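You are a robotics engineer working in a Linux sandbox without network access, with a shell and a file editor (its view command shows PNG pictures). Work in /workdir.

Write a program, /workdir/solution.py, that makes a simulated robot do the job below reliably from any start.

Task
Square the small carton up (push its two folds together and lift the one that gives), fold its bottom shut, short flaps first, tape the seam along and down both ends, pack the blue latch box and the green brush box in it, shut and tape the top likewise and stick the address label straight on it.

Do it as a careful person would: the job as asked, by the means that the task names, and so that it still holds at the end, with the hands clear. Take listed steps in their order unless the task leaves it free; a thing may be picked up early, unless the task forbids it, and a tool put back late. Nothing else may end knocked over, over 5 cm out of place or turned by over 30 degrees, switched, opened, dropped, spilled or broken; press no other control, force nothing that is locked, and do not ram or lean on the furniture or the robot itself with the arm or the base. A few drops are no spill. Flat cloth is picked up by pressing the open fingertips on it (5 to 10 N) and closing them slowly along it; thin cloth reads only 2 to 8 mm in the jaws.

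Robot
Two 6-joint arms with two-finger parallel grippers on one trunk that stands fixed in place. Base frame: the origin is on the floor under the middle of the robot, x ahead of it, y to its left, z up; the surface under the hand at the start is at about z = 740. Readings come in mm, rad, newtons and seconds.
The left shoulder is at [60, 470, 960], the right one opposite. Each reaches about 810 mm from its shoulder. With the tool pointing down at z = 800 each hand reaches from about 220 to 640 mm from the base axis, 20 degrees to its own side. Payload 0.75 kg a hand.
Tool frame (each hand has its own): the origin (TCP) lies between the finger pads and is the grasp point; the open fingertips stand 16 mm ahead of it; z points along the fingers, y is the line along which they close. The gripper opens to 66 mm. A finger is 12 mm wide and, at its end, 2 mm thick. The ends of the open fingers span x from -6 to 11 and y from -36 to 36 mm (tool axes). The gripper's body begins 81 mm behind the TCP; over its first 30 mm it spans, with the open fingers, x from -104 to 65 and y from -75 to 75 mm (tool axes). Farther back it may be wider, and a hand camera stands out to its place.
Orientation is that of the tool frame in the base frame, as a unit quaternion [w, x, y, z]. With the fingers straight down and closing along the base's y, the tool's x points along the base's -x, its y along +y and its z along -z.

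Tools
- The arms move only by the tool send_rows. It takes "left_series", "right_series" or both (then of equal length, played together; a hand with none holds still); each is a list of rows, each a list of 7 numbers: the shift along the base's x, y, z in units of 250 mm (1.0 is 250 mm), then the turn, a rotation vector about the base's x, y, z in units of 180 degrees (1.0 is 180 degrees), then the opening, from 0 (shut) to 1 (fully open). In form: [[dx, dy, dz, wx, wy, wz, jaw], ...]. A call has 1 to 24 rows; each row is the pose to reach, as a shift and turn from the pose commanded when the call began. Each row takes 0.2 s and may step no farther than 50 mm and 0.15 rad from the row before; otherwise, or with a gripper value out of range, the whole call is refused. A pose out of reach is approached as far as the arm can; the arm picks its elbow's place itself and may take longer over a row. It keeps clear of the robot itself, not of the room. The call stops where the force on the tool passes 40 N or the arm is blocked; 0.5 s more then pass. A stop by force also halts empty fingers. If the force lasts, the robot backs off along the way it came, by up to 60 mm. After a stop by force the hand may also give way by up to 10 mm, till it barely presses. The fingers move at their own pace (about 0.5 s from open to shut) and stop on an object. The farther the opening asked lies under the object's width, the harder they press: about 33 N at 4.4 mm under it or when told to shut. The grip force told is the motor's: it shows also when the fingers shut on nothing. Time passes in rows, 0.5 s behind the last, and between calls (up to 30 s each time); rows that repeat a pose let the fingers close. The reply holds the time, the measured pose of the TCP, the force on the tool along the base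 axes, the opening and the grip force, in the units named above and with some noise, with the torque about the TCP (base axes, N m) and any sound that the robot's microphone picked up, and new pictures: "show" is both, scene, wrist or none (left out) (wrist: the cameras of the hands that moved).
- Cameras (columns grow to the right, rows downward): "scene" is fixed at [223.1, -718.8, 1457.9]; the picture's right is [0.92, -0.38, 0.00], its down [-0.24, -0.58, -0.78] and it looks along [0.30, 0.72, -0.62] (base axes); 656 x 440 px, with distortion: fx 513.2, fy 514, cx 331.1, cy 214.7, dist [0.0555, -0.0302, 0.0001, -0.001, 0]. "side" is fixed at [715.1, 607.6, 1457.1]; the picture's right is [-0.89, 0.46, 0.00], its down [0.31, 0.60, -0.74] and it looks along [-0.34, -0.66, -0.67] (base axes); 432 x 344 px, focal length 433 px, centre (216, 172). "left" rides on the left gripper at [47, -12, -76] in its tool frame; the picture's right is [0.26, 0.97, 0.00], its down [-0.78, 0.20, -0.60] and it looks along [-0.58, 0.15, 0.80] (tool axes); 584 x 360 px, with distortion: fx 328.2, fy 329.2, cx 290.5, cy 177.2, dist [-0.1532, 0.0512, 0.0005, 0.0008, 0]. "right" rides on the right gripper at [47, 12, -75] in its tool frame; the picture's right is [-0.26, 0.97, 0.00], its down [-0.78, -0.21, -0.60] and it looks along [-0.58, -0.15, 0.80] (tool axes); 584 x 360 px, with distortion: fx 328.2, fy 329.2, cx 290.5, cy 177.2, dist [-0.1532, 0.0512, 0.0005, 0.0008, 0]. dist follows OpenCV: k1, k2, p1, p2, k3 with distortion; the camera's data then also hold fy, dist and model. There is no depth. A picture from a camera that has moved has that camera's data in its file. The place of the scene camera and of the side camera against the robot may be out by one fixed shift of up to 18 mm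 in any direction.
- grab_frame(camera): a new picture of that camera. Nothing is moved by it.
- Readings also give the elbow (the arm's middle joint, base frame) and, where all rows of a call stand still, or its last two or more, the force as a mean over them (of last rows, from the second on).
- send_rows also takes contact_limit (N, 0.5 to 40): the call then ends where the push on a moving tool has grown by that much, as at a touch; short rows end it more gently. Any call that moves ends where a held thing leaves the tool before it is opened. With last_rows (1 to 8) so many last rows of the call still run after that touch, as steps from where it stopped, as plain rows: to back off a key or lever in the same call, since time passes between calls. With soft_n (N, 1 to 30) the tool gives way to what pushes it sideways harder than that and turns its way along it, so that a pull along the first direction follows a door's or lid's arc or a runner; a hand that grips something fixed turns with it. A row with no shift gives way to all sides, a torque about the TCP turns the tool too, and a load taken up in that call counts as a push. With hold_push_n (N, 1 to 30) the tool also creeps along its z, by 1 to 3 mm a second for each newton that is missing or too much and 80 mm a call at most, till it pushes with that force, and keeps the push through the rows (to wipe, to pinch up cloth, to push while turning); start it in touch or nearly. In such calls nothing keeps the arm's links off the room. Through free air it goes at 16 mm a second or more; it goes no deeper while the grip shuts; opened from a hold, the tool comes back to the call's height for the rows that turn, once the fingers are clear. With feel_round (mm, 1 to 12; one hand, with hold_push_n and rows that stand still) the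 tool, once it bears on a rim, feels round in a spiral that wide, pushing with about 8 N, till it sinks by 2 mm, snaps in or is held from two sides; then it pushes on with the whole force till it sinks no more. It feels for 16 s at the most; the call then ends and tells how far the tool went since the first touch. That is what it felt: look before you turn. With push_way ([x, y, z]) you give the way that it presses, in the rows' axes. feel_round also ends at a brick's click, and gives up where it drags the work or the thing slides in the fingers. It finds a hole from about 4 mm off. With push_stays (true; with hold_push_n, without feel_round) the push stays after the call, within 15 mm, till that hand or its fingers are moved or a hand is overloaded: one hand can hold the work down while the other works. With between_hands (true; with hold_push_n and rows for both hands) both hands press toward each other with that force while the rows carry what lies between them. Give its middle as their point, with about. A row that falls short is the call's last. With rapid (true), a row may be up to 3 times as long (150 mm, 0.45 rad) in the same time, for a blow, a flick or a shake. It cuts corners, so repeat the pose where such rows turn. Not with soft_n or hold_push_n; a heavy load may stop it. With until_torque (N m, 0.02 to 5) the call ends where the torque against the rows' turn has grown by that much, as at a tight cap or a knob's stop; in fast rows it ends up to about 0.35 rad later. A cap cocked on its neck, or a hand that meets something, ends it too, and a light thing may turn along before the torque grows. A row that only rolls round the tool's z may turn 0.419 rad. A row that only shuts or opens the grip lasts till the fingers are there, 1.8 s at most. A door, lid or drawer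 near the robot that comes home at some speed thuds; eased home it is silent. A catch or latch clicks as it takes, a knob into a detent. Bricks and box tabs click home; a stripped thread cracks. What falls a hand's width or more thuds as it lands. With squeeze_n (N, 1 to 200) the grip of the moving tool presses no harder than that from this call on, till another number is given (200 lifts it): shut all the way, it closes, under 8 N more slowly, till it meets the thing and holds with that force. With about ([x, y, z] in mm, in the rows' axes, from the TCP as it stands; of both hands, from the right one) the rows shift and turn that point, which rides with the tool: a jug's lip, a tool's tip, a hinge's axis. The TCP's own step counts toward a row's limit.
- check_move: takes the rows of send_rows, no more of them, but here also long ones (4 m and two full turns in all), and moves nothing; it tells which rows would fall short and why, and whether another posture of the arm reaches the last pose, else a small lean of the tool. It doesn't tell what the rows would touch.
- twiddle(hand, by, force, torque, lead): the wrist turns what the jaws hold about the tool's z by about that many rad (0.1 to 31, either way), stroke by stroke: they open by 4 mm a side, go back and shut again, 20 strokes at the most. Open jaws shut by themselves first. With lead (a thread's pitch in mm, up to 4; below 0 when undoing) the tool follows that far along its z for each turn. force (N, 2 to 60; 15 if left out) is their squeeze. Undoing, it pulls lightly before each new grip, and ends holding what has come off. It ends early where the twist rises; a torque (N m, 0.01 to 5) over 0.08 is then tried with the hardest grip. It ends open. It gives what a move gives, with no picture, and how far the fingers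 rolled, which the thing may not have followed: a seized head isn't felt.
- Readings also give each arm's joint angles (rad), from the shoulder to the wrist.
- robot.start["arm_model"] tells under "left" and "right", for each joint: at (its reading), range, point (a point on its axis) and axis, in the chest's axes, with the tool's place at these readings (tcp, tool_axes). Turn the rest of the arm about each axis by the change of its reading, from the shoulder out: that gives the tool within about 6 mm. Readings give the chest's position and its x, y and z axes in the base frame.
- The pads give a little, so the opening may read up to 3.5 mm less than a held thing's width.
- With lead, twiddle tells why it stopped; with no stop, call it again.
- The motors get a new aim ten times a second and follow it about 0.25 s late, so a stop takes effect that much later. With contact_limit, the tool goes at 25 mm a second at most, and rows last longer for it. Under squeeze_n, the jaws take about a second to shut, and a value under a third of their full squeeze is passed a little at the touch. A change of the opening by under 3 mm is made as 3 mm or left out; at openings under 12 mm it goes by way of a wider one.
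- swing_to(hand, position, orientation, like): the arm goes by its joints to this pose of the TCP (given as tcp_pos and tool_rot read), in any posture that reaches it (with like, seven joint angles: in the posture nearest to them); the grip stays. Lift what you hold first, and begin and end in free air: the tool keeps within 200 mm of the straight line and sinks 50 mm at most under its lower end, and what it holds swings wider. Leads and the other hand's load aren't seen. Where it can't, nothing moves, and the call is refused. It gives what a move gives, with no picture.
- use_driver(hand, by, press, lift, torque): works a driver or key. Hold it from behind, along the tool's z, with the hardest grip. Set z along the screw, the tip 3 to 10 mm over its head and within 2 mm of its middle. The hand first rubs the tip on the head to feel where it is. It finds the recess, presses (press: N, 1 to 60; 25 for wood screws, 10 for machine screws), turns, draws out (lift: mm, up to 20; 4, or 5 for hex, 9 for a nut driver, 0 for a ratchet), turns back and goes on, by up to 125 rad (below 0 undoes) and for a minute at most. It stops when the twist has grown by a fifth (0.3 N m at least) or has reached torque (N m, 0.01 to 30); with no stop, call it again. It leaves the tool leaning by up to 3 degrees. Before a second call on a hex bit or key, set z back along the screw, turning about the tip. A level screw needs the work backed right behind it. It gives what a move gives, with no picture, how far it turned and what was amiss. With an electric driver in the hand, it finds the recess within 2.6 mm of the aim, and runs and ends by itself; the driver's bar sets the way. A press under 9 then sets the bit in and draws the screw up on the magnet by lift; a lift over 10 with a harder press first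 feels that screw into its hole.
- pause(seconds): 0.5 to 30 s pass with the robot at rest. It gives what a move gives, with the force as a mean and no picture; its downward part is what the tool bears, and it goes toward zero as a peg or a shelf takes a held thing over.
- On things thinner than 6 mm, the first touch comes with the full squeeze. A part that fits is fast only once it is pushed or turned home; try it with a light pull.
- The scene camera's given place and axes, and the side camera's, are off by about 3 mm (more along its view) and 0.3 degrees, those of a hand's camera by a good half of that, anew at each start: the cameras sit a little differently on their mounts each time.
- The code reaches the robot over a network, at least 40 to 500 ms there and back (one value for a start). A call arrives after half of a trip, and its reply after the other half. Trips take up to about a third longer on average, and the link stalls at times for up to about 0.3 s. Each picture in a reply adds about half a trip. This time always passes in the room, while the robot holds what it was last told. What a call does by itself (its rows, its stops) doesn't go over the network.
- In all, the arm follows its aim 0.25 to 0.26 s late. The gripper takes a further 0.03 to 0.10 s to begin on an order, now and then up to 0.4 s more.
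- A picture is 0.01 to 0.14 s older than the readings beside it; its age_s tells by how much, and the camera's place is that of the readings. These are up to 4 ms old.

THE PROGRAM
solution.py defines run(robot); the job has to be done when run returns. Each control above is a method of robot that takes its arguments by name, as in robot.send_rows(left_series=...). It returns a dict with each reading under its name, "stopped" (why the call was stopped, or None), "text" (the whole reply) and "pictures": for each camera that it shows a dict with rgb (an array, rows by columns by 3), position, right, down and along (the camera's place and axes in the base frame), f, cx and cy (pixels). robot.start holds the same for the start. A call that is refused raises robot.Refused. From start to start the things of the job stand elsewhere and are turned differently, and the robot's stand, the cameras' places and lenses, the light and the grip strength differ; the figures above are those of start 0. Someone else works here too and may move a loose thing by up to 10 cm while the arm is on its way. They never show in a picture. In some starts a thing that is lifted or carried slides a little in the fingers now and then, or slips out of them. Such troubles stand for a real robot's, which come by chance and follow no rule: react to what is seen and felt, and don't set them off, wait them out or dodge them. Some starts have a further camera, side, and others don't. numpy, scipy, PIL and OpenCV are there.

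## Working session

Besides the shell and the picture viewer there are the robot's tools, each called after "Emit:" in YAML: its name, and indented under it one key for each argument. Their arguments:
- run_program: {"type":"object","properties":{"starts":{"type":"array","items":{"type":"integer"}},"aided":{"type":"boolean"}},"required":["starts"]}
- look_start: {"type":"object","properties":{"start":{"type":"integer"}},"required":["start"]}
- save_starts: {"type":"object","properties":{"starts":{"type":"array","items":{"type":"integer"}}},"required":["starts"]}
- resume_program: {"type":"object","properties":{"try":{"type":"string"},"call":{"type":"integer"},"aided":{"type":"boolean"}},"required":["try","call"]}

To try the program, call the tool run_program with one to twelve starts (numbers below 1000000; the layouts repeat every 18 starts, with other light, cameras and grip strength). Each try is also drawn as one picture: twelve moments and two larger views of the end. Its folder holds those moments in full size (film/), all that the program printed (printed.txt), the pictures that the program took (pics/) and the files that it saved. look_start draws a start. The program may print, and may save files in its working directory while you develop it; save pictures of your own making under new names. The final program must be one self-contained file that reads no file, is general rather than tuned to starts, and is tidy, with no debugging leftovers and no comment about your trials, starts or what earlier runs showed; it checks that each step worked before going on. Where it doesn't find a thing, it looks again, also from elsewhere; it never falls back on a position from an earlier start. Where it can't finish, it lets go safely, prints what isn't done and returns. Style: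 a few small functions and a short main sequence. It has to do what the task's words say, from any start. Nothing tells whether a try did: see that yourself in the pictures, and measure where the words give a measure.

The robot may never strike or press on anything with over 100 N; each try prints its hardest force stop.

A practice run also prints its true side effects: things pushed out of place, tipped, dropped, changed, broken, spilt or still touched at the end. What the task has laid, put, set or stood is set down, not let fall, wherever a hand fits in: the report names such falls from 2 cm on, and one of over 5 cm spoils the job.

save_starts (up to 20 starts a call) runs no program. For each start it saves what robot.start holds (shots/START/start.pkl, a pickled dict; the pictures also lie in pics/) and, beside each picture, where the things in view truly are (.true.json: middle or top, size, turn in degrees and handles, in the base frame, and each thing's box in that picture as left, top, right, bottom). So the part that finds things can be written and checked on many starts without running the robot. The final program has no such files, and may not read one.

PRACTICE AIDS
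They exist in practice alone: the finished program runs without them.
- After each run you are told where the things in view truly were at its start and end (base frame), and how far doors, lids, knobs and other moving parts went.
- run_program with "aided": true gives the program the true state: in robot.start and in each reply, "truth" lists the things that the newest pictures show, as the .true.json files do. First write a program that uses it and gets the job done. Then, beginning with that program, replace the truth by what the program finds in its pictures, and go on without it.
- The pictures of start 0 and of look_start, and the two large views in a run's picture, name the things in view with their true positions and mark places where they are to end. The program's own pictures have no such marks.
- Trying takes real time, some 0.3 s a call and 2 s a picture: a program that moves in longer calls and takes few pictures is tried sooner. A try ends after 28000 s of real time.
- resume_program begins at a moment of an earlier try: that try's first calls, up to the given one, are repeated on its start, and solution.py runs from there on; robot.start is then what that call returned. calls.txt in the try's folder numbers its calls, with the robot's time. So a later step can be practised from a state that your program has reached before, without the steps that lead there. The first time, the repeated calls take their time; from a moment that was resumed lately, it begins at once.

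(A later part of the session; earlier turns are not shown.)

```bash
cd /workdir && wc -l src/*.py && ls
```

```text
  406 src/a_motion.py
  244 src/b_sight.py
  155 src/c_look.py
  272 src/d_plan.py
  464 src/e_job.py
 1541 total
__pycache__
dev
pics
runs
shots
solution.py
src
start0
tmp
```

```bash
cd /workdir && cat src/a_motion.py
```

```text
"""Squares a flat carton up, shuts and tapes its bottom, packs it, shuts and tapes its top and labels it."""
import collections
import itertools
import math

import cv2
import numpy as np
from scipy.ndimage import map_coordinates
from scipy.optimize import least_squares
from scipy.spatial.transform import Rotation

# Lengths are in mm, forces in N; headings, leans and bends are in degrees, joint angles in rad.
X, Y, Z = np.eye(3)
TABLE = 740.
HANDS = ('left', 'right')
SIDE, OTHER = {'left': 1, 'right': -1}, {'left': 'right', 'right': 'left'}
SHOULDER = {'left': np.array([60., 470., 960.]), 'right': np.array([60., -470., 960.])}
UPPER, CRANK, FORE, HAND, TIP, SPAN = 300., 60., 300., 199.7, 16., 66.
LOW = np.array([-3.05, -1.81, 0.04, -3.05, -1.83, -3.05])
HIGH = np.array([3.05, 1.22, 3.10, 3.05, 2.19, 3.05])
LAG = np.radians([0.18, 1.2, 0.53, 0.13, 0.17, 0.2])          # friction: how far a moving joint trails its command
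GIVE = np.radians([0.3, 0.26, 0.17, 0.7, 0.5, 3.3]) / 1000    # softness of the joints, per N mm


class Failed(Exception):
    """A step did not work."""


class Lost(Failed):
    """A thing has slipped out of a hand."""


def check(holds, trouble):
    if not holds:
        raise Failed(trouble)


# ---------------------------------------------------------------- geometry

def vec(*v):
    return np.array(v, float)


def unit(v):
    return np.asarray(v, float) / np.linalg.norm(v)


def flat(heading):
    return vec(math.cos(math.radians(heading)), math.sin(math.radians(heading)), 0)


def bearing(v):
    return math.degrees(math.atan2(v[1], v[0]))


def nearest(heading, wanted, period=180):
    """The equivalent of a heading that lies nearest to the wanted one."""
    return (heading - wanted + period / 2) % period - period / 2 + wanted


def turn(w):
    return cv2.Rodrigues(np.asarray(w, float))[0]


def rot(axis, degrees):
    return turn(unit(axis) * math.radians(degrees))


def rotvec(R):
    return Rotation.from_matrix(R).as_rotvec()


def ry(a):
    return np.array([[math.cos(a), 0, math.sin(a)], [0, 1, 0], [-math.sin(a), 0, math.cos(a)]])


def rz(a):
    return np.array([[math.cos(a), -math.sin(a), 0], [math.sin(a), math.cos(a), 0], [0, 0, 1]])


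def frame(z, y):
    """Axes with z along z and y as near to y as can be."""
    z = unit(z)
    y = unit(y - z * np.dot(y, z))
    return np.column_stack([np.cross(y, z), y, z])


def tilt(heading, lean, roll=0):
    """The tool pointing down, its fingers leaned toward a heading, rolled about itself."""
    return rz(math.radians(heading)) @ ry(math.radians(180 - lean)) @ rz(math.radians(roll))


def tip(point, R, local=TIP * Z):
    """The tool pose that puts the fingertips, or another point of the tool, at a point."""
    return point - R @ local, R


def moved(pose, by):
    return pose[0] + by, pose[1]


def swung(pose, point, R):
    return point + R @ (pose[0] - point), R @ pose[1]


def leaning(toward, lean, y):
    """The tool pointing down with its body leaned toward a direction, closing along y."""
    c, s, _ = flat(lean)
    return frame(-c * Z - s * toward, y)


def blend(a, b, t):
    return a[0] + t * (b[0] - a[0]), turn(t * rotvec(b[1] @ a[1].T)) @ a[1]


def steps(a, b, mm, rad):
    longest = max(np.linalg.norm(b[0] - a[0]) / mm, np.linalg.norm(rotvec(b[1] @ a[1].T)) / rad)
    return max(1, math.ceil(longest - 1e-6))


def grid(*ranges):
    return np.array(list(itertools.product(*ranges)), float)


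class Thing:
    """An upright block: its middle, the heading of its length, and half its length, width and height."""

    def __init__(self, centre, heading, half=(0, 0, 0), kind=None, angles=()):
        self.centre, self.heading, self.half, self.kind, self.angles = vec(*centre), heading, vec(*half), kind, vec(*angles)
        self.along, self.across = flat(heading), flat(heading - 90)
        self.axes = np.array([self.along, self.across, Z])
        self.place = vec(*centre[:2], heading)

    def to(self, place):
        """The same thing at another x, y and heading."""
        return Thing((*place[:2], self.centre[2]), place[2], self.half, self.kind, self.angles)

    def at(self, along, across=0., up=0.):
        return self.centre + vec(along, across, up) @ self.axes

    def local(self, points):
        return (points - self.centre) @ self.axes.T

    def block(self, centre, half):
        return Thing(self.at(*centre), self.heading, half)

    def points(self, n=2):
        return self.centre + grid(*(np.linspace(-h, h, k) for h, k in zip(self.half, (n, n, 2)))) @ self.axes

    def distance(self, points):
        out = np.abs(self.local(points)) - self.half
        return (np.linalg.norm(np.maximum(out, 0), axis=-1) + np.minimum(out.max(axis=-1), 0)).min()


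PLINTH = Thing((-130, 0, 730), 0, (300, 700, 100))
BODY = np.vstack([grid((-25, 25), range(-75, 76, 25), (-81, -111)), grid((-104, -78, -52), (-25, 25), (-81, -125)),
                  grid((40, 65), (-32, 0, 32), (-66, -105)), grid((-32, 32), (-32, 32), (-150, -190, -230))])


def hull(pose, gap):
    """Points on the outside of a hand."""
    fingers = [(x, side * (gap / 2 + 2 + 26 * t), TIP - 97 * t)
               for t in (0, .2, .4, .7) for x in (-6 - 19 * t, 11 + 19 * t) for side in (1, -1)]
    return pose[0] + np.vstack([fingers, BODY]) @ pose[1].T


# ---------------------------------------------------------------- the arms

def forward(hand, q):
    s = -SIDE[hand]
    waist = rz(s * q[0])
    fore = waist @ ry(q[1] + q[2])
    R = fore @ rz(s * q[3]) @ ry(q[4]) @ rz(s * q[5])
    return SHOULDER[hand] + waist @ ry(q[1]) @ vec(CRANK, 0, UPPER) + FORE * fore[:, 2] + HAND * R[:, 2], R


def inverse(hand, pose, near=None):
    """Joint angles for a pose, nearest to near or else in the usual posture; beyond reach the arm is stretched."""
    (p, R), s = pose, -SIDE[hand]
    w = p - HAND * R[:, 2] - SHOULDER[hand]
    upper, crank = math.hypot(UPPER, CRANK), math.atan2(CRANK, UPPER)
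    d = np.clip(np.linalg.norm(w), 100, upper + FORE - 1)
    bend = math.acos((d * d - upper ** 2 - FORE ** 2) / (2 * upper * FORE))
    lift = math.atan2(math.hypot(w[0], w[1]), w[2]) - math.atan2(FORE * math.sin(bend), upper + FORE * math.cos(bend))
    q = [s * math.atan2(w[1], w[0]), lift - crank, bend + crank]
    M = (rz(s * q[0]) @ ry(q[1] + q[2])).T @ R
    options = [vec(*q, s * math.atan2(k * M[1, 2], k * M[0, 2]), k * math.acos(np.clip(M[2, 2], -1, 1)),
                   s * math.atan2(k * M[2, 1], -k * M[2, 0])) for k in (1, -1)]
    if near is None:
        return options[0]
    return min((o + 2 * math.pi * np.round((near - o) / (2 * math.pi)) for o in options), key=lambda o: np.abs(o - near).sum())


def ease(hand, pose):
    """How far, in about mm, a pose lies from the end of the arm's reach, its joints' limits and a straight wrist."""
    q = inverse(hand, pose)
    reach = np.linalg.norm(pose[0] - HAND * pose[1][:, 2] - SHOULDER[hand])
    return min(603 - reach, reach - 185, 150 * (q - LOW).min(), 150 * (HIGH - q).min(), 150 * (q[4] - 0.12))


def droop(hand, q):
    """How far the arm's weight turns its joints from where they are told to be."""
    p, R = forward(hand, q)
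    return np.radians([0, 0.0027 * math.hypot(*(p - 100 * R[:, 2] - SHOULDER[hand])[:2]), 0.22, 0, 0, 0])


def give(hand, q, force, local):
    """How far the joints must be told past their angles for a point of the tool to exert a force."""
    if not force.any():
        return np.zeros(6)
    places = [p + R @ local for p, R in (forward(hand, q + d) for d in np.vstack([np.zeros(6), 1e-5 * np.eye(6)]))]
    return GIVE * ((np.array(places[1:]) - places[0]) @ force) / 1e-5


def axes_of(picture):
    return np.column_stack([picture[k] for k in ('right', 'down', 'along')])


class Arm:
    """One arm: what it reads (q), how far that is off (offset), where it is to be (aim) and what it was told."""

    def __init__(self, hand, start):
        self.hand, self.offset, self.jaw = hand, np.zeros(6), 1.
        self.drop()
        self.read(start)
        self.settle()
        (p, R), picture = self.reading, start['pictures'][hand]
        self.told = self.told[0], frame(-Z, R[:, 1])
        self.lens, self.askew = (R.T @ (picture['position'] - p), R.T @ axes_of(picture)), np.zeros(6)

    def read(self, reply):
        w, x, y, z = reply[self.hand + '_tool_rot']
        self.reading = vec(*reply[self.hand + '_tcp_pos']), Rotation.from_quat([x, y, z, w]).as_matrix()
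        self.q = inverse(self.hand, self.reading, np.delete(reply[self.hand + '_joint angles'], 2))
        self.gap, self.force = reply[self.hand + '_finger_gap'], vec(*reply[self.hand + '_contact_force'])
        self.torque = 1000 * vec(*reply[self.hand + '_wrist_torque'])

    def drop(self):
        """The hand is empty: it pushes with its fingertips and has no load to bear or to keep clear of things."""
        self.point, self.weight, self.mass, self.load = TIP * Z, 0., np.zeros(3), np.zeros((0, 3))

    def settle(self):
        """After a stop, the robot counts from where the arm is."""
        self.told = forward(self.hand, self.q - droop(self.hand, self.q))
        self.aim, self.sag, self.push = self.q + self.offset, np.zeros(6), np.zeros(3)

    @property
    def pose(self):
        return forward(self.hand, self.q + self.offset)

    @property
    def goal(self):
        return forward(self.hand, self.aim)

    @property
    def miss(self):
        return self.pose[0] - self.goal[0]

    def where(self, local=TIP * Z):
        p, R = self.pose
        return p + R @ local

    def commands(self, joints, push):
        """Poses to command for a run of true joint angles, leading each joint by its friction and its load."""
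        poses, play, last = [], np.zeros(6), self.aim
        for q, force in zip(joints, np.linspace(self.push, push, len(joints) + 1)[1:]):
            play, last = np.clip(play + (q - last) / math.radians(0.15), -1, 1), q
            rest = q - self.offset + self.sag - droop(self.hand, q)
            rest += give(self.hand, q, force, self.point) + give(self.hand, q, self.weight * Z, self.mass)
            poses.append(forward(self.hand, rest + LAG * play))
        self.push = push
        return poses + [poses[-1], forward(self.hand, rest)]


class Body:
    """Both arms, moved by true poses among the things on the table."""

    def __init__(self, robot):
        self.robot, self.heard = robot, ''
        self.arm = {h: Arm(h, robot.start) for h in HANDS}
        self.left, self.right = self.arm['left'], self.arm['right']
        self.things, self.found = {'plinth': PLINTH}, {}

    def take(self, reply):
        self.heard += reply['text'].partition('heard')[2].partition('\n')[0]
        for arm in self.arm.values():
            arm.read(reply)
        return reply['stopped']

    def wait(self, seconds):
        self.take(self.robot.pause(seconds=seconds))

    def grip(self, hand, jaw):
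        self.arm[hand].jaw = jaw
        if self.take(self.robot.send_rows(**{hand + '_series': [[0] * 6 + [jaw]] * 4})):
            self.arm[hand].settle()
        return self.arm[hand].gap

    def take_up(self, hand, name):
        """A thing passes from among the obstacles into a hand."""
        p, R = self.arm[hand].goal
        self.arm[hand].load = (self.things.pop(name).points(3) - p) @ R

    def release(self, hand, jaw):
        self.arm[hand].drop()
        self.grip(hand, jaw)

    def play(self, joints, jaws=None, push=None):
        """Runs the arms through lists of joint angles, one a row. False if the robot stopped them."""
        arms = [self.arm[h] for h in joints]
        poses = {a: [a.told] + a.commands(joints[a.hand], (push or {}).get(a.hand, a.push)) for a in arms}
        rows = {a: [] for a in arms}
        for i in range(1, len(poses[arms[0]])):
            n = max(steps(p[i - 1], p[i], 48, 0.145) for p in poses.values())
            for a in arms:
                rows[a] += [blend(poses[a][i - 1], poses[a][i], k / n) for k in range(1, n + 1)]
        count = len(rows[arms[0]])
        opening = {a: np.interp(range(count), [-1, count - 3], [a.jaw, (jaws or {}).get(a.hand, a.jaw)]) for a in arms}
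        for chunk in np.array_split(np.arange(count), math.ceil(count / 24)):
            series = {a.hand + '_series': [[*(rows[a][i][0] - a.told[0]) / 250, *rotvec(rows[a][i][1] @ a.told[1].T) / math.pi,
                                            opening[a][i]] for i in chunk] for a in arms}
            stopped = self.take(self.robot.send_rows(**{k: np.array(v).tolist() for k, v in series.items()}))
            for a in arms:
                a.told, a.jaw = rows[a][chunk[-1]], float(opening[a][chunk[-1]])
                if stopped:
                    a.settle()
            for a in arms:
                if len(a.load) and f'({a.hand} hand): the held thing left' in (stopped or ''):
                    raise Lost(f'the {a.hand} hand has lost what it held')
            if stopped:
                return False
        for a in arms:
            a.aim = joints[a.hand][-1]
        return True

    def move(self, ways, speed=30, jaws=None, push=None):
        """Takes each hand straight from pose to pose of its list, both in step; speed is in mm a row."""
        ways = {h: [self.arm[h].goal] + (w if isinstance(w, list) else [w]) for h, w in ways.items()}
        joints = {h: [self.arm[h].aim] for h in ways}
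        for i in range(1, min(map(len, ways.values()))):
            n = max(steps(w[i - 1], w[i], speed, min(0.12, speed / 120)) for w in ways.values())
            for h, w in ways.items():
                for k in range(1, n + 1):
                    joints[h].append(np.clip(inverse(h, blend(w[i - 1], w[i], k / n), joints[h][-1]), LOW, HIGH))
        return self.play({h: q[1:] for h, q in joints.items()}, jaws, push)

    def shift(self, by, speed=20, jaws=None, push=None):
        return self.move({h: moved(self.arm[h].goal, d) for h, d in by.items()}, speed, jaws, push)

    def clearance(self, points, ignore=()):
        return min(thing.distance(points) for name, thing in self.things.items() if name not in ignore)

    def room(self, hand, pose, gap=SPAN, ignore=()):
        """The least margin, in mm, of a hand at a pose: to its arm's limits, to the table and to the things."""
        points = hull(pose, gap)
        return min(ease(hand, pose), points[16:, 2].min() - TABLE + 10, self.clearance(points, ignore))

    def route(self, hand, pose):
        """Joint angles from where the arm is to a pose, going over the things as low as is safe."""
        def points(q):
            p, R = forward(hand, q)
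            return np.vstack([hull((p, R), SPAN), p + self.arm[hand].load @ R.T])

        def lifted(q, level):
            return inverse(hand, moved(forward(hand, q), max(0, level - points(q)[:, 2].min()) * Z), q)

        def margin(path):
            return min(min(self.clearance(p), p[:, 2].min() - TABLE) for p in map(points, path))

        ends, paths = [self.arm[hand].aim, np.clip(inverse(hand, pose), LOW, HIGH)], []
        for level in (0, 850, 900, 950, 1000, 1040, 1080):
            stops = [ends[0], lifted(ends[0], level), lifted(ends[1], level), ends[1]]
            paths.append([ends[0]] + [q for a, b in zip(stops, stops[1:])
                                      for q in np.linspace(a, b, math.ceil(np.abs(b - a).max() / 0.11 - 1e-3) + 1)[1:]])
            if margin(paths[-1]) > min(25, margin(ends) - 2):
                return paths[-1]
        return max(paths, key=margin)

    def travel(self, goals, jaws=None):
        """Takes hands through free air to poses, by their joints."""
        for _ in range(3):
            paths = {h: np.array(self.route(h, pose)) for h, pose in goals.items()}
            times = np.linspace(0, 1, max(3, *map(len, paths.values())))[1:]
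            joints = {h: np.column_stack([np.interp(times, np.linspace(0, 1, len(p)), q) for q in p.T]) for h, p in paths.items()}
            if self.play(joints, jaws, {h: np.zeros(3) for h in goals}):
                astray = [self.arm[h] for h in goals if np.abs(self.arm[h].q + self.arm[h].offset - self.arm[h].aim).max() > 0.12]
                if not astray:
                    return
                for arm in astray:
                    arm.settle()
        raise Failed('an arm does not get where it is sent')

    def trim(self, *hands, within=1.5):
        """In free air: brings the hands onto their goals, and learns how far they sag."""
        for _ in range(4):
            off = [self.arm[h] for h in hands if np.linalg.norm(self.arm[h].miss) > within]
            if not off:
                return
            aims = {arm.hand: [arm.aim] for arm in off}
            for arm in off:
                arm.sag = np.clip(arm.sag + 0.7 * (arm.aim - arm.q - arm.offset), -0.03, 0.03)
                arm.aim = arm.q + arm.offset
            self.play(aims)

    def home(self, *hands):
        self.travel({h: tip(vec(310, 370 * SIDE[h], 1000), tilt(-25 * SIDE[h], 10)) for h in hands}, {h: 1 for h in hands})
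```

```bash
cd /workdir && cat src/b_sight.py src/c_look.py
```

```text
# ---------------------------------------------------------------- the things' shapes

LONG, WIDE, FLAP, BOARD = 220., 150., 76., 3.5
HINGE = (50.7, 46.7)                     # of the long and of the short flaps, from the carton's middle
ON_FLAPS, ON_BOTTOM = TABLE + 126.3, TABLE + 52.3    # height of the middle of a standing carton
CUBE = grid((0, 1), (0, 1), (0, 1))
EDGES = np.array([(a, a | bit) for a in range(8) for bit in (1, 2, 4) if not a & bit])


def slab(corner, *sides):
    return corner + CUBE @ np.array(sides)


def cuboid(x, y, z):
    return slab(vec(x[0], y[0], z[0]), (x[1] - x[0]) * X, (y[1] - y[0]) * Y, (z[1] - z[0]) * Z)


def panels(corner_angle, bends, under):
    """Walls and flaps round the carton's middle, long and short in turn; the upper flaps have bends of their own."""
    side = WIDE * flat(corner_angle)
    corners = [-LONG / 2 * X - side / 2, LONG / 2 * X - side / 2, LONG / 2 * X + side / 2, -LONG / 2 * X + side / 2]
    for i, (a, b) in enumerate(zip(corners, corners[1:] + corners[:1])):
        along, half = unit(b - a), HINGE[i % 2]
        out = np.cross(along, Z)
        yield slab(a - half * Z, b - a, 2 * half * Z, BOARD * out)
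        for up, bend in ((Z, bends[i]), (-Z, under)):
            c, s, _ = flat(bend)
            yield slab(a + 3 * along + half * up, b - a - 6 * along, FLAP * (c * up - s * out), BOARD * (c * out + s * up))


def lying(corner_angle):
    """The carton on its front wall, round the middle of that wall; its length points to the fold that rises."""
    solids = np.array(list(panels(corner_angle, (0, 0, 0, 0), 0))) + WIDE / 2 * flat(corner_angle)
    return solids[..., [0, 2, 1]] + (TABLE + BOARD) * Z


def standing(level):
    def shape(corner_angle=90, *bends):
        return np.array(list(panels(corner_angle, bends or (0, 0, 0, 0), 0 if level == ON_FLAPS else 90))) + level * Z
    return shape


def plain(length, width, low, high):
    return lambda: cuboid((-length / 2, length / 2), (-width / 2, width / 2), (low, high))[None]


def tape_gun():
    """Handle and roll, round the roller; the length points from the handle to the roller."""
    roll = [cuboid((-53, 53), (-10.5, 10.5), (745, 793)) @ rot(Z, a) + vec(-104, 59, 0) for a in np.arange(8) * 22.5]
    return np.array(roll + [cuboid((-295, -172), (23, 43), (754, 784))])


def leaflet():
    return slab(vec(-210, -96, TABLE), 420 * X, vec(0, 135, 265), Y)[None]


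def placed(solids, x, y, heading):
    return solids @ rz(math.radians(heading)).T + vec(x, y, 0)


def made(kind, place, angles=()):
    """A thing of a kind at an x, y and heading; the angles are the further numbers of its shape."""
    return Thing((*place[:2], kind.level), place[2], np.ptp(kind.shape(*angles), axis=(0, 1)) / 2, kind, angles)


def solids_of(thing):
    return placed(thing.kind.shape(*thing.angles), *thing.place)


def bounds(thing):
    solids = thing.kind.shape(*thing.angles)
    return Thing(placed(solids.min(axis=(0, 1)) + thing.half, *thing.place), thing.heading, thing.half)


CARTON = 'carton'
Kind = collections.namedtuple('Kind', 'name colours shape level distance')
BLUE = Kind('blue box', 'blue/table tan', plain(95, 50, TABLE, TABLE + 40), TABLE + 20, 240)
GREEN = Kind('green box', 'green/table tan', plain(85, 45, TABLE, TABLE + 32), TABLE + 16, 240)
LABEL = Kind('label', 'white/table grey tan', plain(114, 76, 814.6, 815), 815, 240)
GUN = Kind('tape gun', 'yellow orange/table', tape_gun, TABLE + 29, 340)
LEAFLET = Kind('leaflet', 'white/table grey', leaflet, TABLE, 450)
LYING = Kind(CARTON, 'tan/table', lying, TABLE + BOARD, 430)
INVERTED = Kind(CARTON, 'tan orange/table grey', standing(ON_FLAPS), ON_FLAPS, 400)
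UPRIGHT = Kind(CARTON, 'tan orange/table grey', standing(ON_BOTTOM), ON_BOTTOM, 400)


# ---------------------------------------------------------------- pictures

COLOURS = {'table': (-0.27, 0.13), 'grey': (-0.08, -0.03), 'tan': (0.11, -0.25), 'blue': (-0.62, 0.48),
           'green': (-0.65, -0.33), 'yellow': (0.16, -0.95), 'orange': (0.33, -0.7)}    # log(R/G), log(B/G)
SIZE, FOCAL = (680, 420), 328.
FINGER = np.vstack([grid((-6, 11), (0, 2), [TIP]), grid((-36, 30), (0, 30), [-72])])


class View:
    """A picture of a hand's camera, undistorted and sorted by colour."""

    def __init__(self, arm, picture):
        R = axes_of(picture) @ arm.lens[1].T
        self.arm, self.askew = arm, np.zeros(6)
        self.q = inverse(arm.hand, (picture['position'] - R @ arm.lens[0], R), arm.q)
        self.aim()
        own = np.array([[picture['f'], 0, picture['cx']], [0, picture['fy'], picture['cy']], [0, 0, 1]])
        new = np.array([[FOCAL, 0, SIZE[0] / 2], [0, FOCAL, SIZE[1] / 2], [0, 0, 1]])
        maps = cv2.initUndistortRectifyMap(own, vec(*picture['dist']), None, new, SIZE, cv2.CV_32FC1)
        smooth = cv2.GaussianBlur(np.float32(picture['rgb']) + 8, (0, 0), 0.8)
        rgb = cv2.remap(smooth, *maps, cv2.INTER_LINEAR, borderValue=(np.nan,) * 3)
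        p, R = forward(arm.hand, self.q + arm.offset)
        fingers = self.draw([p + (FINGER + arm.gap / 2 * Y) * (1, side, 1) @ R.T for side in (1, -1)])
        self.free = np.isfinite(rgb[..., 0]) & (cv2.dilate(fingers, np.ones((11, 11))) == 0)
        self.rgb = np.nan_to_num(rgb, nan=8)
        tint = np.log(self.rgb[..., ::2] / self.rgb[..., 1:2])
        table = self.free & (np.linalg.norm(tint - COLOURS['table'], axis=2) < 0.15) & (self.rgb[..., 1] > 55)
        self.bright = self.rgb[..., 1] / np.percentile(self.rgb[table if table.sum() > 5000 else self.free][:, 1], 70)
        if table.sum() > 5000:
            tint -= np.median(tint[table], axis=0) - COLOURS['table']
        kind = np.argmin([np.linalg.norm(tint - c, axis=2) for c in COLOURS.values()], axis=0)
        self.shows = {name: self.free & (kind == i) for i, name in enumerate(COLOURS)}
        self.shows['white'] = self.shows['grey'] & (self.bright > 0.85)
        self.shows['grey'] &= ~self.shows['white'] & (self.rgb[..., 1] > 24)
        for name in ('blue', 'green'):
            self.fill(name)

    def fill(self, colour):
        """Gives the stickers and print on a box the colour of the box."""
        mask = np.zeros(SIZE[::-1], np.uint8)
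        for contour in cv2.findContours(np.uint8(self.shows[colour]), cv2.RETR_EXTERNAL, cv2.CHAIN_APPROX_SIMPLE)[0]:
            if cv2.contourArea(contour) > 100:
                cv2.fillConvexPoly(mask, cv2.convexHull(contour), 1)
        for name in ('table', 'grey', 'white', 'tan'):
            self.shows[name] &= mask == 0
        self.shows[colour] |= self.free & (mask > 0)

    def aim(self):
        """Works out where the camera truly was."""
        p, R = forward(self.arm.hand, self.q + self.arm.offset)
        askew = self.arm.askew + self.askew
        self.place, self.axes = p + R @ (self.arm.lens[0] + askew[:3]), R @ self.arm.lens[1] @ turn(askew[3:])

    def project(self, points):
        local = (points - self.place) @ self.axes
        return FOCAL * local[..., :2] / np.maximum(local[..., 2:], 10) + np.divide(SIZE, 2)

    def draw(self, solids):
        mask = np.zeros(SIZE[::-1], np.uint8)
        for corners in self.project(np.array(solids)):
            cv2.fillConvexPoly(mask, cv2.convexHull(np.int32(np.round(corners * 8))), 1, shift=3)
        return mask

    def evidence(self, colours):
        """For colours given as 'own/background': 1 where the picture shows the former, -1 for the latter, else 0."""
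        own, background = (sum(self.shows[c] for c in part.split()) for part in colours.split('/'))
        return np.float32(own - background)

    def edges(self, solids, evidence, reach):
        """Points of the solids' outline (as corners and weights), its normals and where the picture shows it."""
        corners = solids.reshape(-1, 3)
        ends = (8 * np.arange(len(solids))[:, None, None] + EDGES).reshape(-1, 2)
        counts = (np.linalg.norm(corners[ends[:, 0]] - corners[ends[:, 1]], axis=1) / 7).astype(int)
        share = np.concatenate([(np.arange(n) + 0.5) / n for n in counts if n])[:, None]
        ends = np.repeat(ends, counts, axis=0)
        a, b = corners[ends[:, 0]], corners[ends[:, 1]]
        pixels = self.project(a + share * (b - a))
        normals = (self.project(a + (share + 0.01) * (b - a)) - pixels)[:, ::-1] * (1, -1)
        normals /= np.linalg.norm(normals, axis=1, keepdims=True) + 1e-9
        mask = self.draw(solids)
        normals *= (sample(mask, pixels - 1.8 * normals) - sample(mask, pixels + 1.8 * normals))[:, None]
        on = np.flatnonzero(normals.any(axis=1))
        run = np.arange(-reach - 5, reach + 5.1, 0.5)
        total = np.cumsum(sample(evidence, pixels[on, None] + run[:, None] * normals[on, None], 1), axis=1)
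        step = (2 * total[:, 10:-10] - total[:, :-20] - total[:, 20:]) / 10
        best = (step - 0.2 * np.abs(run[10:-10]) / reach).argmax(axis=1) if len(on) else on
        found = step[np.arange(len(on)), best] > 1.4
        on, out = on[found], run[10 + best[found], None] + 0.25
        return ends[on], share[on], normals[on], pixels[on] + out * normals[on]

    def misfit(self, solids, edges):
        ends, share, normals, seen = edges
        a, b = solids.reshape(-1, 3)[ends.T]
        return ((self.project(a + share * (b - a)) - seen) * normals).sum(axis=1)


def sample(image, pixels, order=0):
    return map_coordinates(image, [pixels[..., 1], pixels[..., 0]], order=order, output=np.float32)


def fit(views, colours, shape, guess, spread, reaches=(25, 12, 6)):
    """The numbers, near the guess, with which shape lies on the edges in the pictures."""
    evidence, x = [view.evidence(colours) for view in views], np.zeros(len(guess))
    for reach in reaches:
        solids = shape(guess + x * spread)
        edges = [view.edges(solids, e, reach) for view, e in zip(views, evidence)]

        def residuals(x):
            solids = shape(guess + x * spread)
            r = np.concatenate([view.misfit(solids, e) for view, e in zip(views, edges)]) / (reach / 4)
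            return np.r_[np.sign(r) * np.sqrt(np.log1p(r * r)) * 0.7, x]

        x = least_squares(residuals, x, max_nfev=8).x
    shape(guess + x * spread)
    return guess + x * spread


def hunt(views, colours, solids, xs, ys, headings):
    """The place on a grid at which the solids' points fall on their colours and those round them do not."""
    middles = solids.mean(axis=1, keepdims=True)
    inner = (0.55 * solids[:, None] + 0.35 * solids[:, :, None] + 0.1 * middles[:, None]).reshape(-1, 3)
    inner = inner[np.random.default_rng(0).permutation(len(inner))[:120]]
    low, high = solids.min(axis=(0, 1)), solids.max(axis=(0, 1))
    rim = np.array([low + (high - low) * (a, b, 1) + (2 * a - 1, 2 * b - 1, 0) * vec(20, 20, 0)
                    for a, b in grid(*[np.linspace(0, 1, 5)] * 2) if a in (0, 1) or b in (0, 1)])
    places, scores = grid(xs, ys, [0])[:, None], np.zeros((len(headings), len(xs) * len(ys)))
    for view in views:
        evidence = view.evidence(colours)
        for score, heading in zip(scores, headings):
            inside, outside = (sample(evidence, view.project(places + placed(p, 0, 0, heading))) for p in (inner, rim))
            score += inside.mean(axis=1) - np.maximum(outside, 0).mean(axis=1)
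    h, i = np.unravel_index(scores.argmax(), scores.shape)
    return vec(*places[i, 0, :2], headings[h])


def agreement(views, colours, solids):
    """How well the pictures show the solids (1 at best), and how many mm of their outline they confirm."""
    inside, confirmed = [], 0
    for view in views:
        evidence = view.evidence(colours)
        inside.append(evidence[view.draw(solids) > 0])
        confirmed += 7 * (np.abs(view.misfit(solids, view.edges(solids, evidence, 4))) < 2.5).sum()
    inside = np.concatenate(inside)
    return inside.sum() / (np.abs(inside).sum() + 200), confirmed


def table_edges(views):
    """Where the table begins in front of the robot, and where it ends on the left."""
    def edge(run, points):
        votes = 0
        for view in views:
            lit = view.shows['table'] & (view.bright > 0.3) | view.shows['tan']
            votes = votes + sample(2. * lit - view.free, view.project(points)).reshape(len(run), -1).sum(axis=1)
        return run[np.cumsum(votes - 0.01).argmax()]

    xs, ys = np.arange(400, 150, -4), np.arange(100, 600, 4)
    front = edge(xs, grid(xs, range(-300, 200, 10), [TABLE]))
    return front, edge(ys, grid(ys, range(front + 20, 640, 10), [TABLE])[:, [1, 0, 2]])
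# ---------------------------------------------------------------- finding things

def look_poses(b, hand, target, distance, leans, sides):
    """Free poses from which a hand's camera has the target above and between the fingers."""
    lens, axes = b.arm[hand].lens
    sight = frame(axes @ vec(0, -0.15, 1), axes[:, 1])
    for lean, side, roll in grid(leans, sides, range(0, 360, 30)):
        ray = tilt(bearing(target - SHOULDER[hand]) + side, lean, roll)
        pose = tip(target - distance * ray[:, 2], ray @ sight.T, lens)
        if b.room(hand, pose) > 25 and inverse(hand, pose)[2] < 2.45:
            yield pose


def snap(b, hand):
    return View(b.arm[hand], b.robot.grab_frame(camera=hand)['pictures'][hand])


def look(b, hands, target, distance, lean=0, side=0):
    """Pictures of a place; a hand that cannot look as steeply as asked looks more aslant."""
    goals = {}
    for hand, more in itertools.product(hands, (0, 15, 30, 45)):
        if hand not in goals:
            poses = list(look_poses(b, hand, target, distance + more, [lean + more], [side, side - 30, side + 30]))
            if poses:
                goals[hand] = min(poses, key=lambda p: np.abs(inverse(hand, p) - b.arm[hand].aim) @ (3, 3, 3, 1, 1, 0.7))
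    if goals:
        b.travel(goals, {h: 1 for h in goals})
    return [snap(b, h) for h in goals]


def note(b, thing):
    """Enters a thing as found, and among the obstacles."""
    b.found[thing.kind.name] = thing
    if thing.kind is LEAFLET:
        b.things.update({f'leaflet {i}': thing.block((0, 22 * i, 44 + 88 * i), (210, 97 - 22 * i, 44)) for i in range(3)})
    elif thing.kind is LABEL:
        b.things.update(label=bounds(thing), feeder=thing.block((26, 0, -38), (60, 61, 38)))
    else:
        b.things[thing.kind.name] = bounds(thing)
    return thing


def match(views, guess):
    """The thing as the pictures show it near a guess, and whether they bear it out."""
    kind, n = guess.kind, len(guess.angles)
    x = fit(views, kind.colours, lambda x: placed(kind.shape(*x[3:]), *x[:3]),
            np.r_[guess.place, guess.angles], vec(15, 15, 8, 8, 15, 15, 15, 15)[:3 + n])
    thing = made(kind, x[:3], x[3:])
    inside, outline = agreement(views, kind.colours, solids_of(thing))
    return thing, inside > (0.85 if kind.name == CARTON else 0.65) and outline > (500 if kind.name == CARTON else 130)


def recognise(views, guess):
    """As match, but if the thing is not where it was thought to be, it is sought round that place."""
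    thing, seen = match(views, guess)
    if not seen:
        near, turns = np.arange(-150, 151, 10), np.arange(-42, 43, 7) * (2 if guess.kind in (BLUE, GREEN) else 1)
        place = hunt(views, guess.kind.colours, guess.kind.shape(*guess.angles), *map(np.add, guess.place, (near, near, turns)))
        thing, seen = match(views, guess.to(place))
    return thing, seen


def locate(b, hands, guess):
    """Looks for a thing near a guess, from elsewhere too if need be."""
    target = vec(*bounds(note(b, guess)).centre[:2], guess.centre[2])
    for farther, lean, side in ((0, 0, 0), (80, 15, 40), (140, 15, -40)):
        views = look(b, hands, target, guess.kind.distance + farther, lean + 30 * (len(hands) - 1), side)
        thing, seen = recognise(views, guess) if views else (guess, False)
        if seen:
            return note(b, thing)
    raise Failed(f'the {guess.kind.name} is not to be seen as it should be')


def approach(b, hand, thing, hover, jaw=1):
    """Brings a hand to its pose over a thing and makes sure that the thing still lies there; if not, it follows."""
    for _ in range(4):
        b.travel({hand: hover(thing)}, {hand: jaw})
        b.trim(hand)
        views = [snap(b, hand)]
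        shown, seen = match(views, thing)
        if seen and np.abs(shown.place - thing.place).max() < 6:
            return note(b, shown)
        if not seen and agreement(views, thing.kind.colours, solids_of(thing))[0] > 0.9:
            return thing
        shown, seen = recognise(views, thing)
        b.shift({hand: 60 * Z})
        thing = locate(b, [hand], shown if seen else thing)
    raise Failed(f'the {thing.kind.name} does not stay where it is seen')


def calibration_views(b, hand, carton):
    """Pictures of the flat carton from postures as unlike as can be."""
    spots = ((75, 0, 400), (75 - 150 * SIDE[hand], 90, 260), (75 - 150 * SIDE[hand], -90, 280))
    poses = [p for a, c, far in spots for p in look_poses(b, hand, carton.at(a, c), far, (0, 20, 35), (-60, 0, 60))]
    if len(poses) < 20:
        poses += look_poses(b, hand, carton.at(*spots[1][:2]), 420, (40, 50), (-60, 0, 60))
    check(poses, 'the carton lies too far off')
    joints = np.array([inverse(hand, p) for p in poses]) * (2, 2, 2, 1, 1.5, 0.7)
    picks, views = [np.linalg.norm(joints - joints.mean(axis=0), axis=1).argmin()], []
    while len(picks) < 7:
        picks.append(np.linalg.norm(joints[:, None] - joints[picks], axis=2).min(axis=1).argmax())
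    while picks:
        picks.sort(key=lambda i: -np.abs(inverse(hand, poses[i]) - b.arm[hand].aim).max())
        b.travel({hand: poses[picks.pop()]})
        views.append(snap(b, hand))
    b.home(hand)
    return views


def calibrate(b, views, guess):
    """Finds the flat carton together with how far each joint's reading and each camera's mount are off."""
    solids, arms = lying(2), list(b.arm.values())

    def shape(x):
        for arm, (offset, askew) in zip(arms, x[3:].reshape(2, 2, 6)):
            arm.aim, arm.offset, arm.askew = arm.aim + offset - arm.offset, offset, askew
        for view in views:
            view.aim()
        return placed(solids, *x[:3])

    errors = np.r_[np.radians([1, 0.6, 0.6, 2.5, 2.5, 2.5]), [1.2] * 3, np.radians([0.17] * 3)]
    x = fit(views, LYING.colours, shape, np.r_[guess, np.zeros(24)], np.r_[40, 40, 10, errors, errors], (50, 30, 15, 8, 5))
    shown = [agreement([view], LYING.colours, shape(x)) for view in views]
    good = [view.arm.hand for view, (inside, outline) in zip(views, shown) if inside > 0.95 and outline > 250]
    check(min(map(good.count, HANDS)) >= 5 and len(good) >= 0.85 * sum(outline > 250 for _, outline in shown),
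          'the flat carton is not to be seen clearly')
    return made(LYING, x, [2])


def sweep(b):
    """Pictures of the whole table, each time from a little elsewhere."""
    views, lean = [], 10 * (b.tries % 3)
    for hand, spots in (('right', ((480, -560), (420, -220))), ('left', ((450, 200), (300, 230), (380, -20)))):
        for spot in spots:
            views += look(b, [hand], vec(*spot, TABLE), 450, lean)
        b.home(hand)
    return views


def survey(b):
    """Calibrates the arms on the flat carton and finds everything on the table."""
    b.things.update(near=Thing((450, 0, 778), 0, (250, 900, 38)), far=Thing((900, 0, 870), 0, (270, 900, 140)))
    b.home(*HANDS)
    views = sweep(b)
    place = hunt(views, LYING.colours, lying(2), np.arange(220, 640, 15), np.arange(-380, 130, 15), np.arange(-139, -40, 7))
    for hand in HANDS:
        views += calibration_views(b, hand, made(LYING, place, [2]))
    note(b, calibrate(b, views, place))
    b.front, b.edge = table_edges(views)
    for kind, *ranges in ((BLUE, (200, 720), (-250, 480), (0, 180)), (GREEN, (200, 720), (-250, 480), (0, 180)),
                          (LABEL, (350, 740), (-180, 400), (-60, 61)), (GUN, (420, 880), (-880, -340), (-40, 61)),
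                          (LEAFLET, (640, 960), (-520, 100), (-120, -59))):
        thing, seen = match(views, made(kind, hunt(views, kind.colours, kind.shape(), *(np.arange(*r, 12) for r in ranges))))
        note(b, thing if seen or kind is LEAFLET else locate(b, ['right' if kind is GUN else 'left'], thing))
    del b.things['near'], b.things['far']
```

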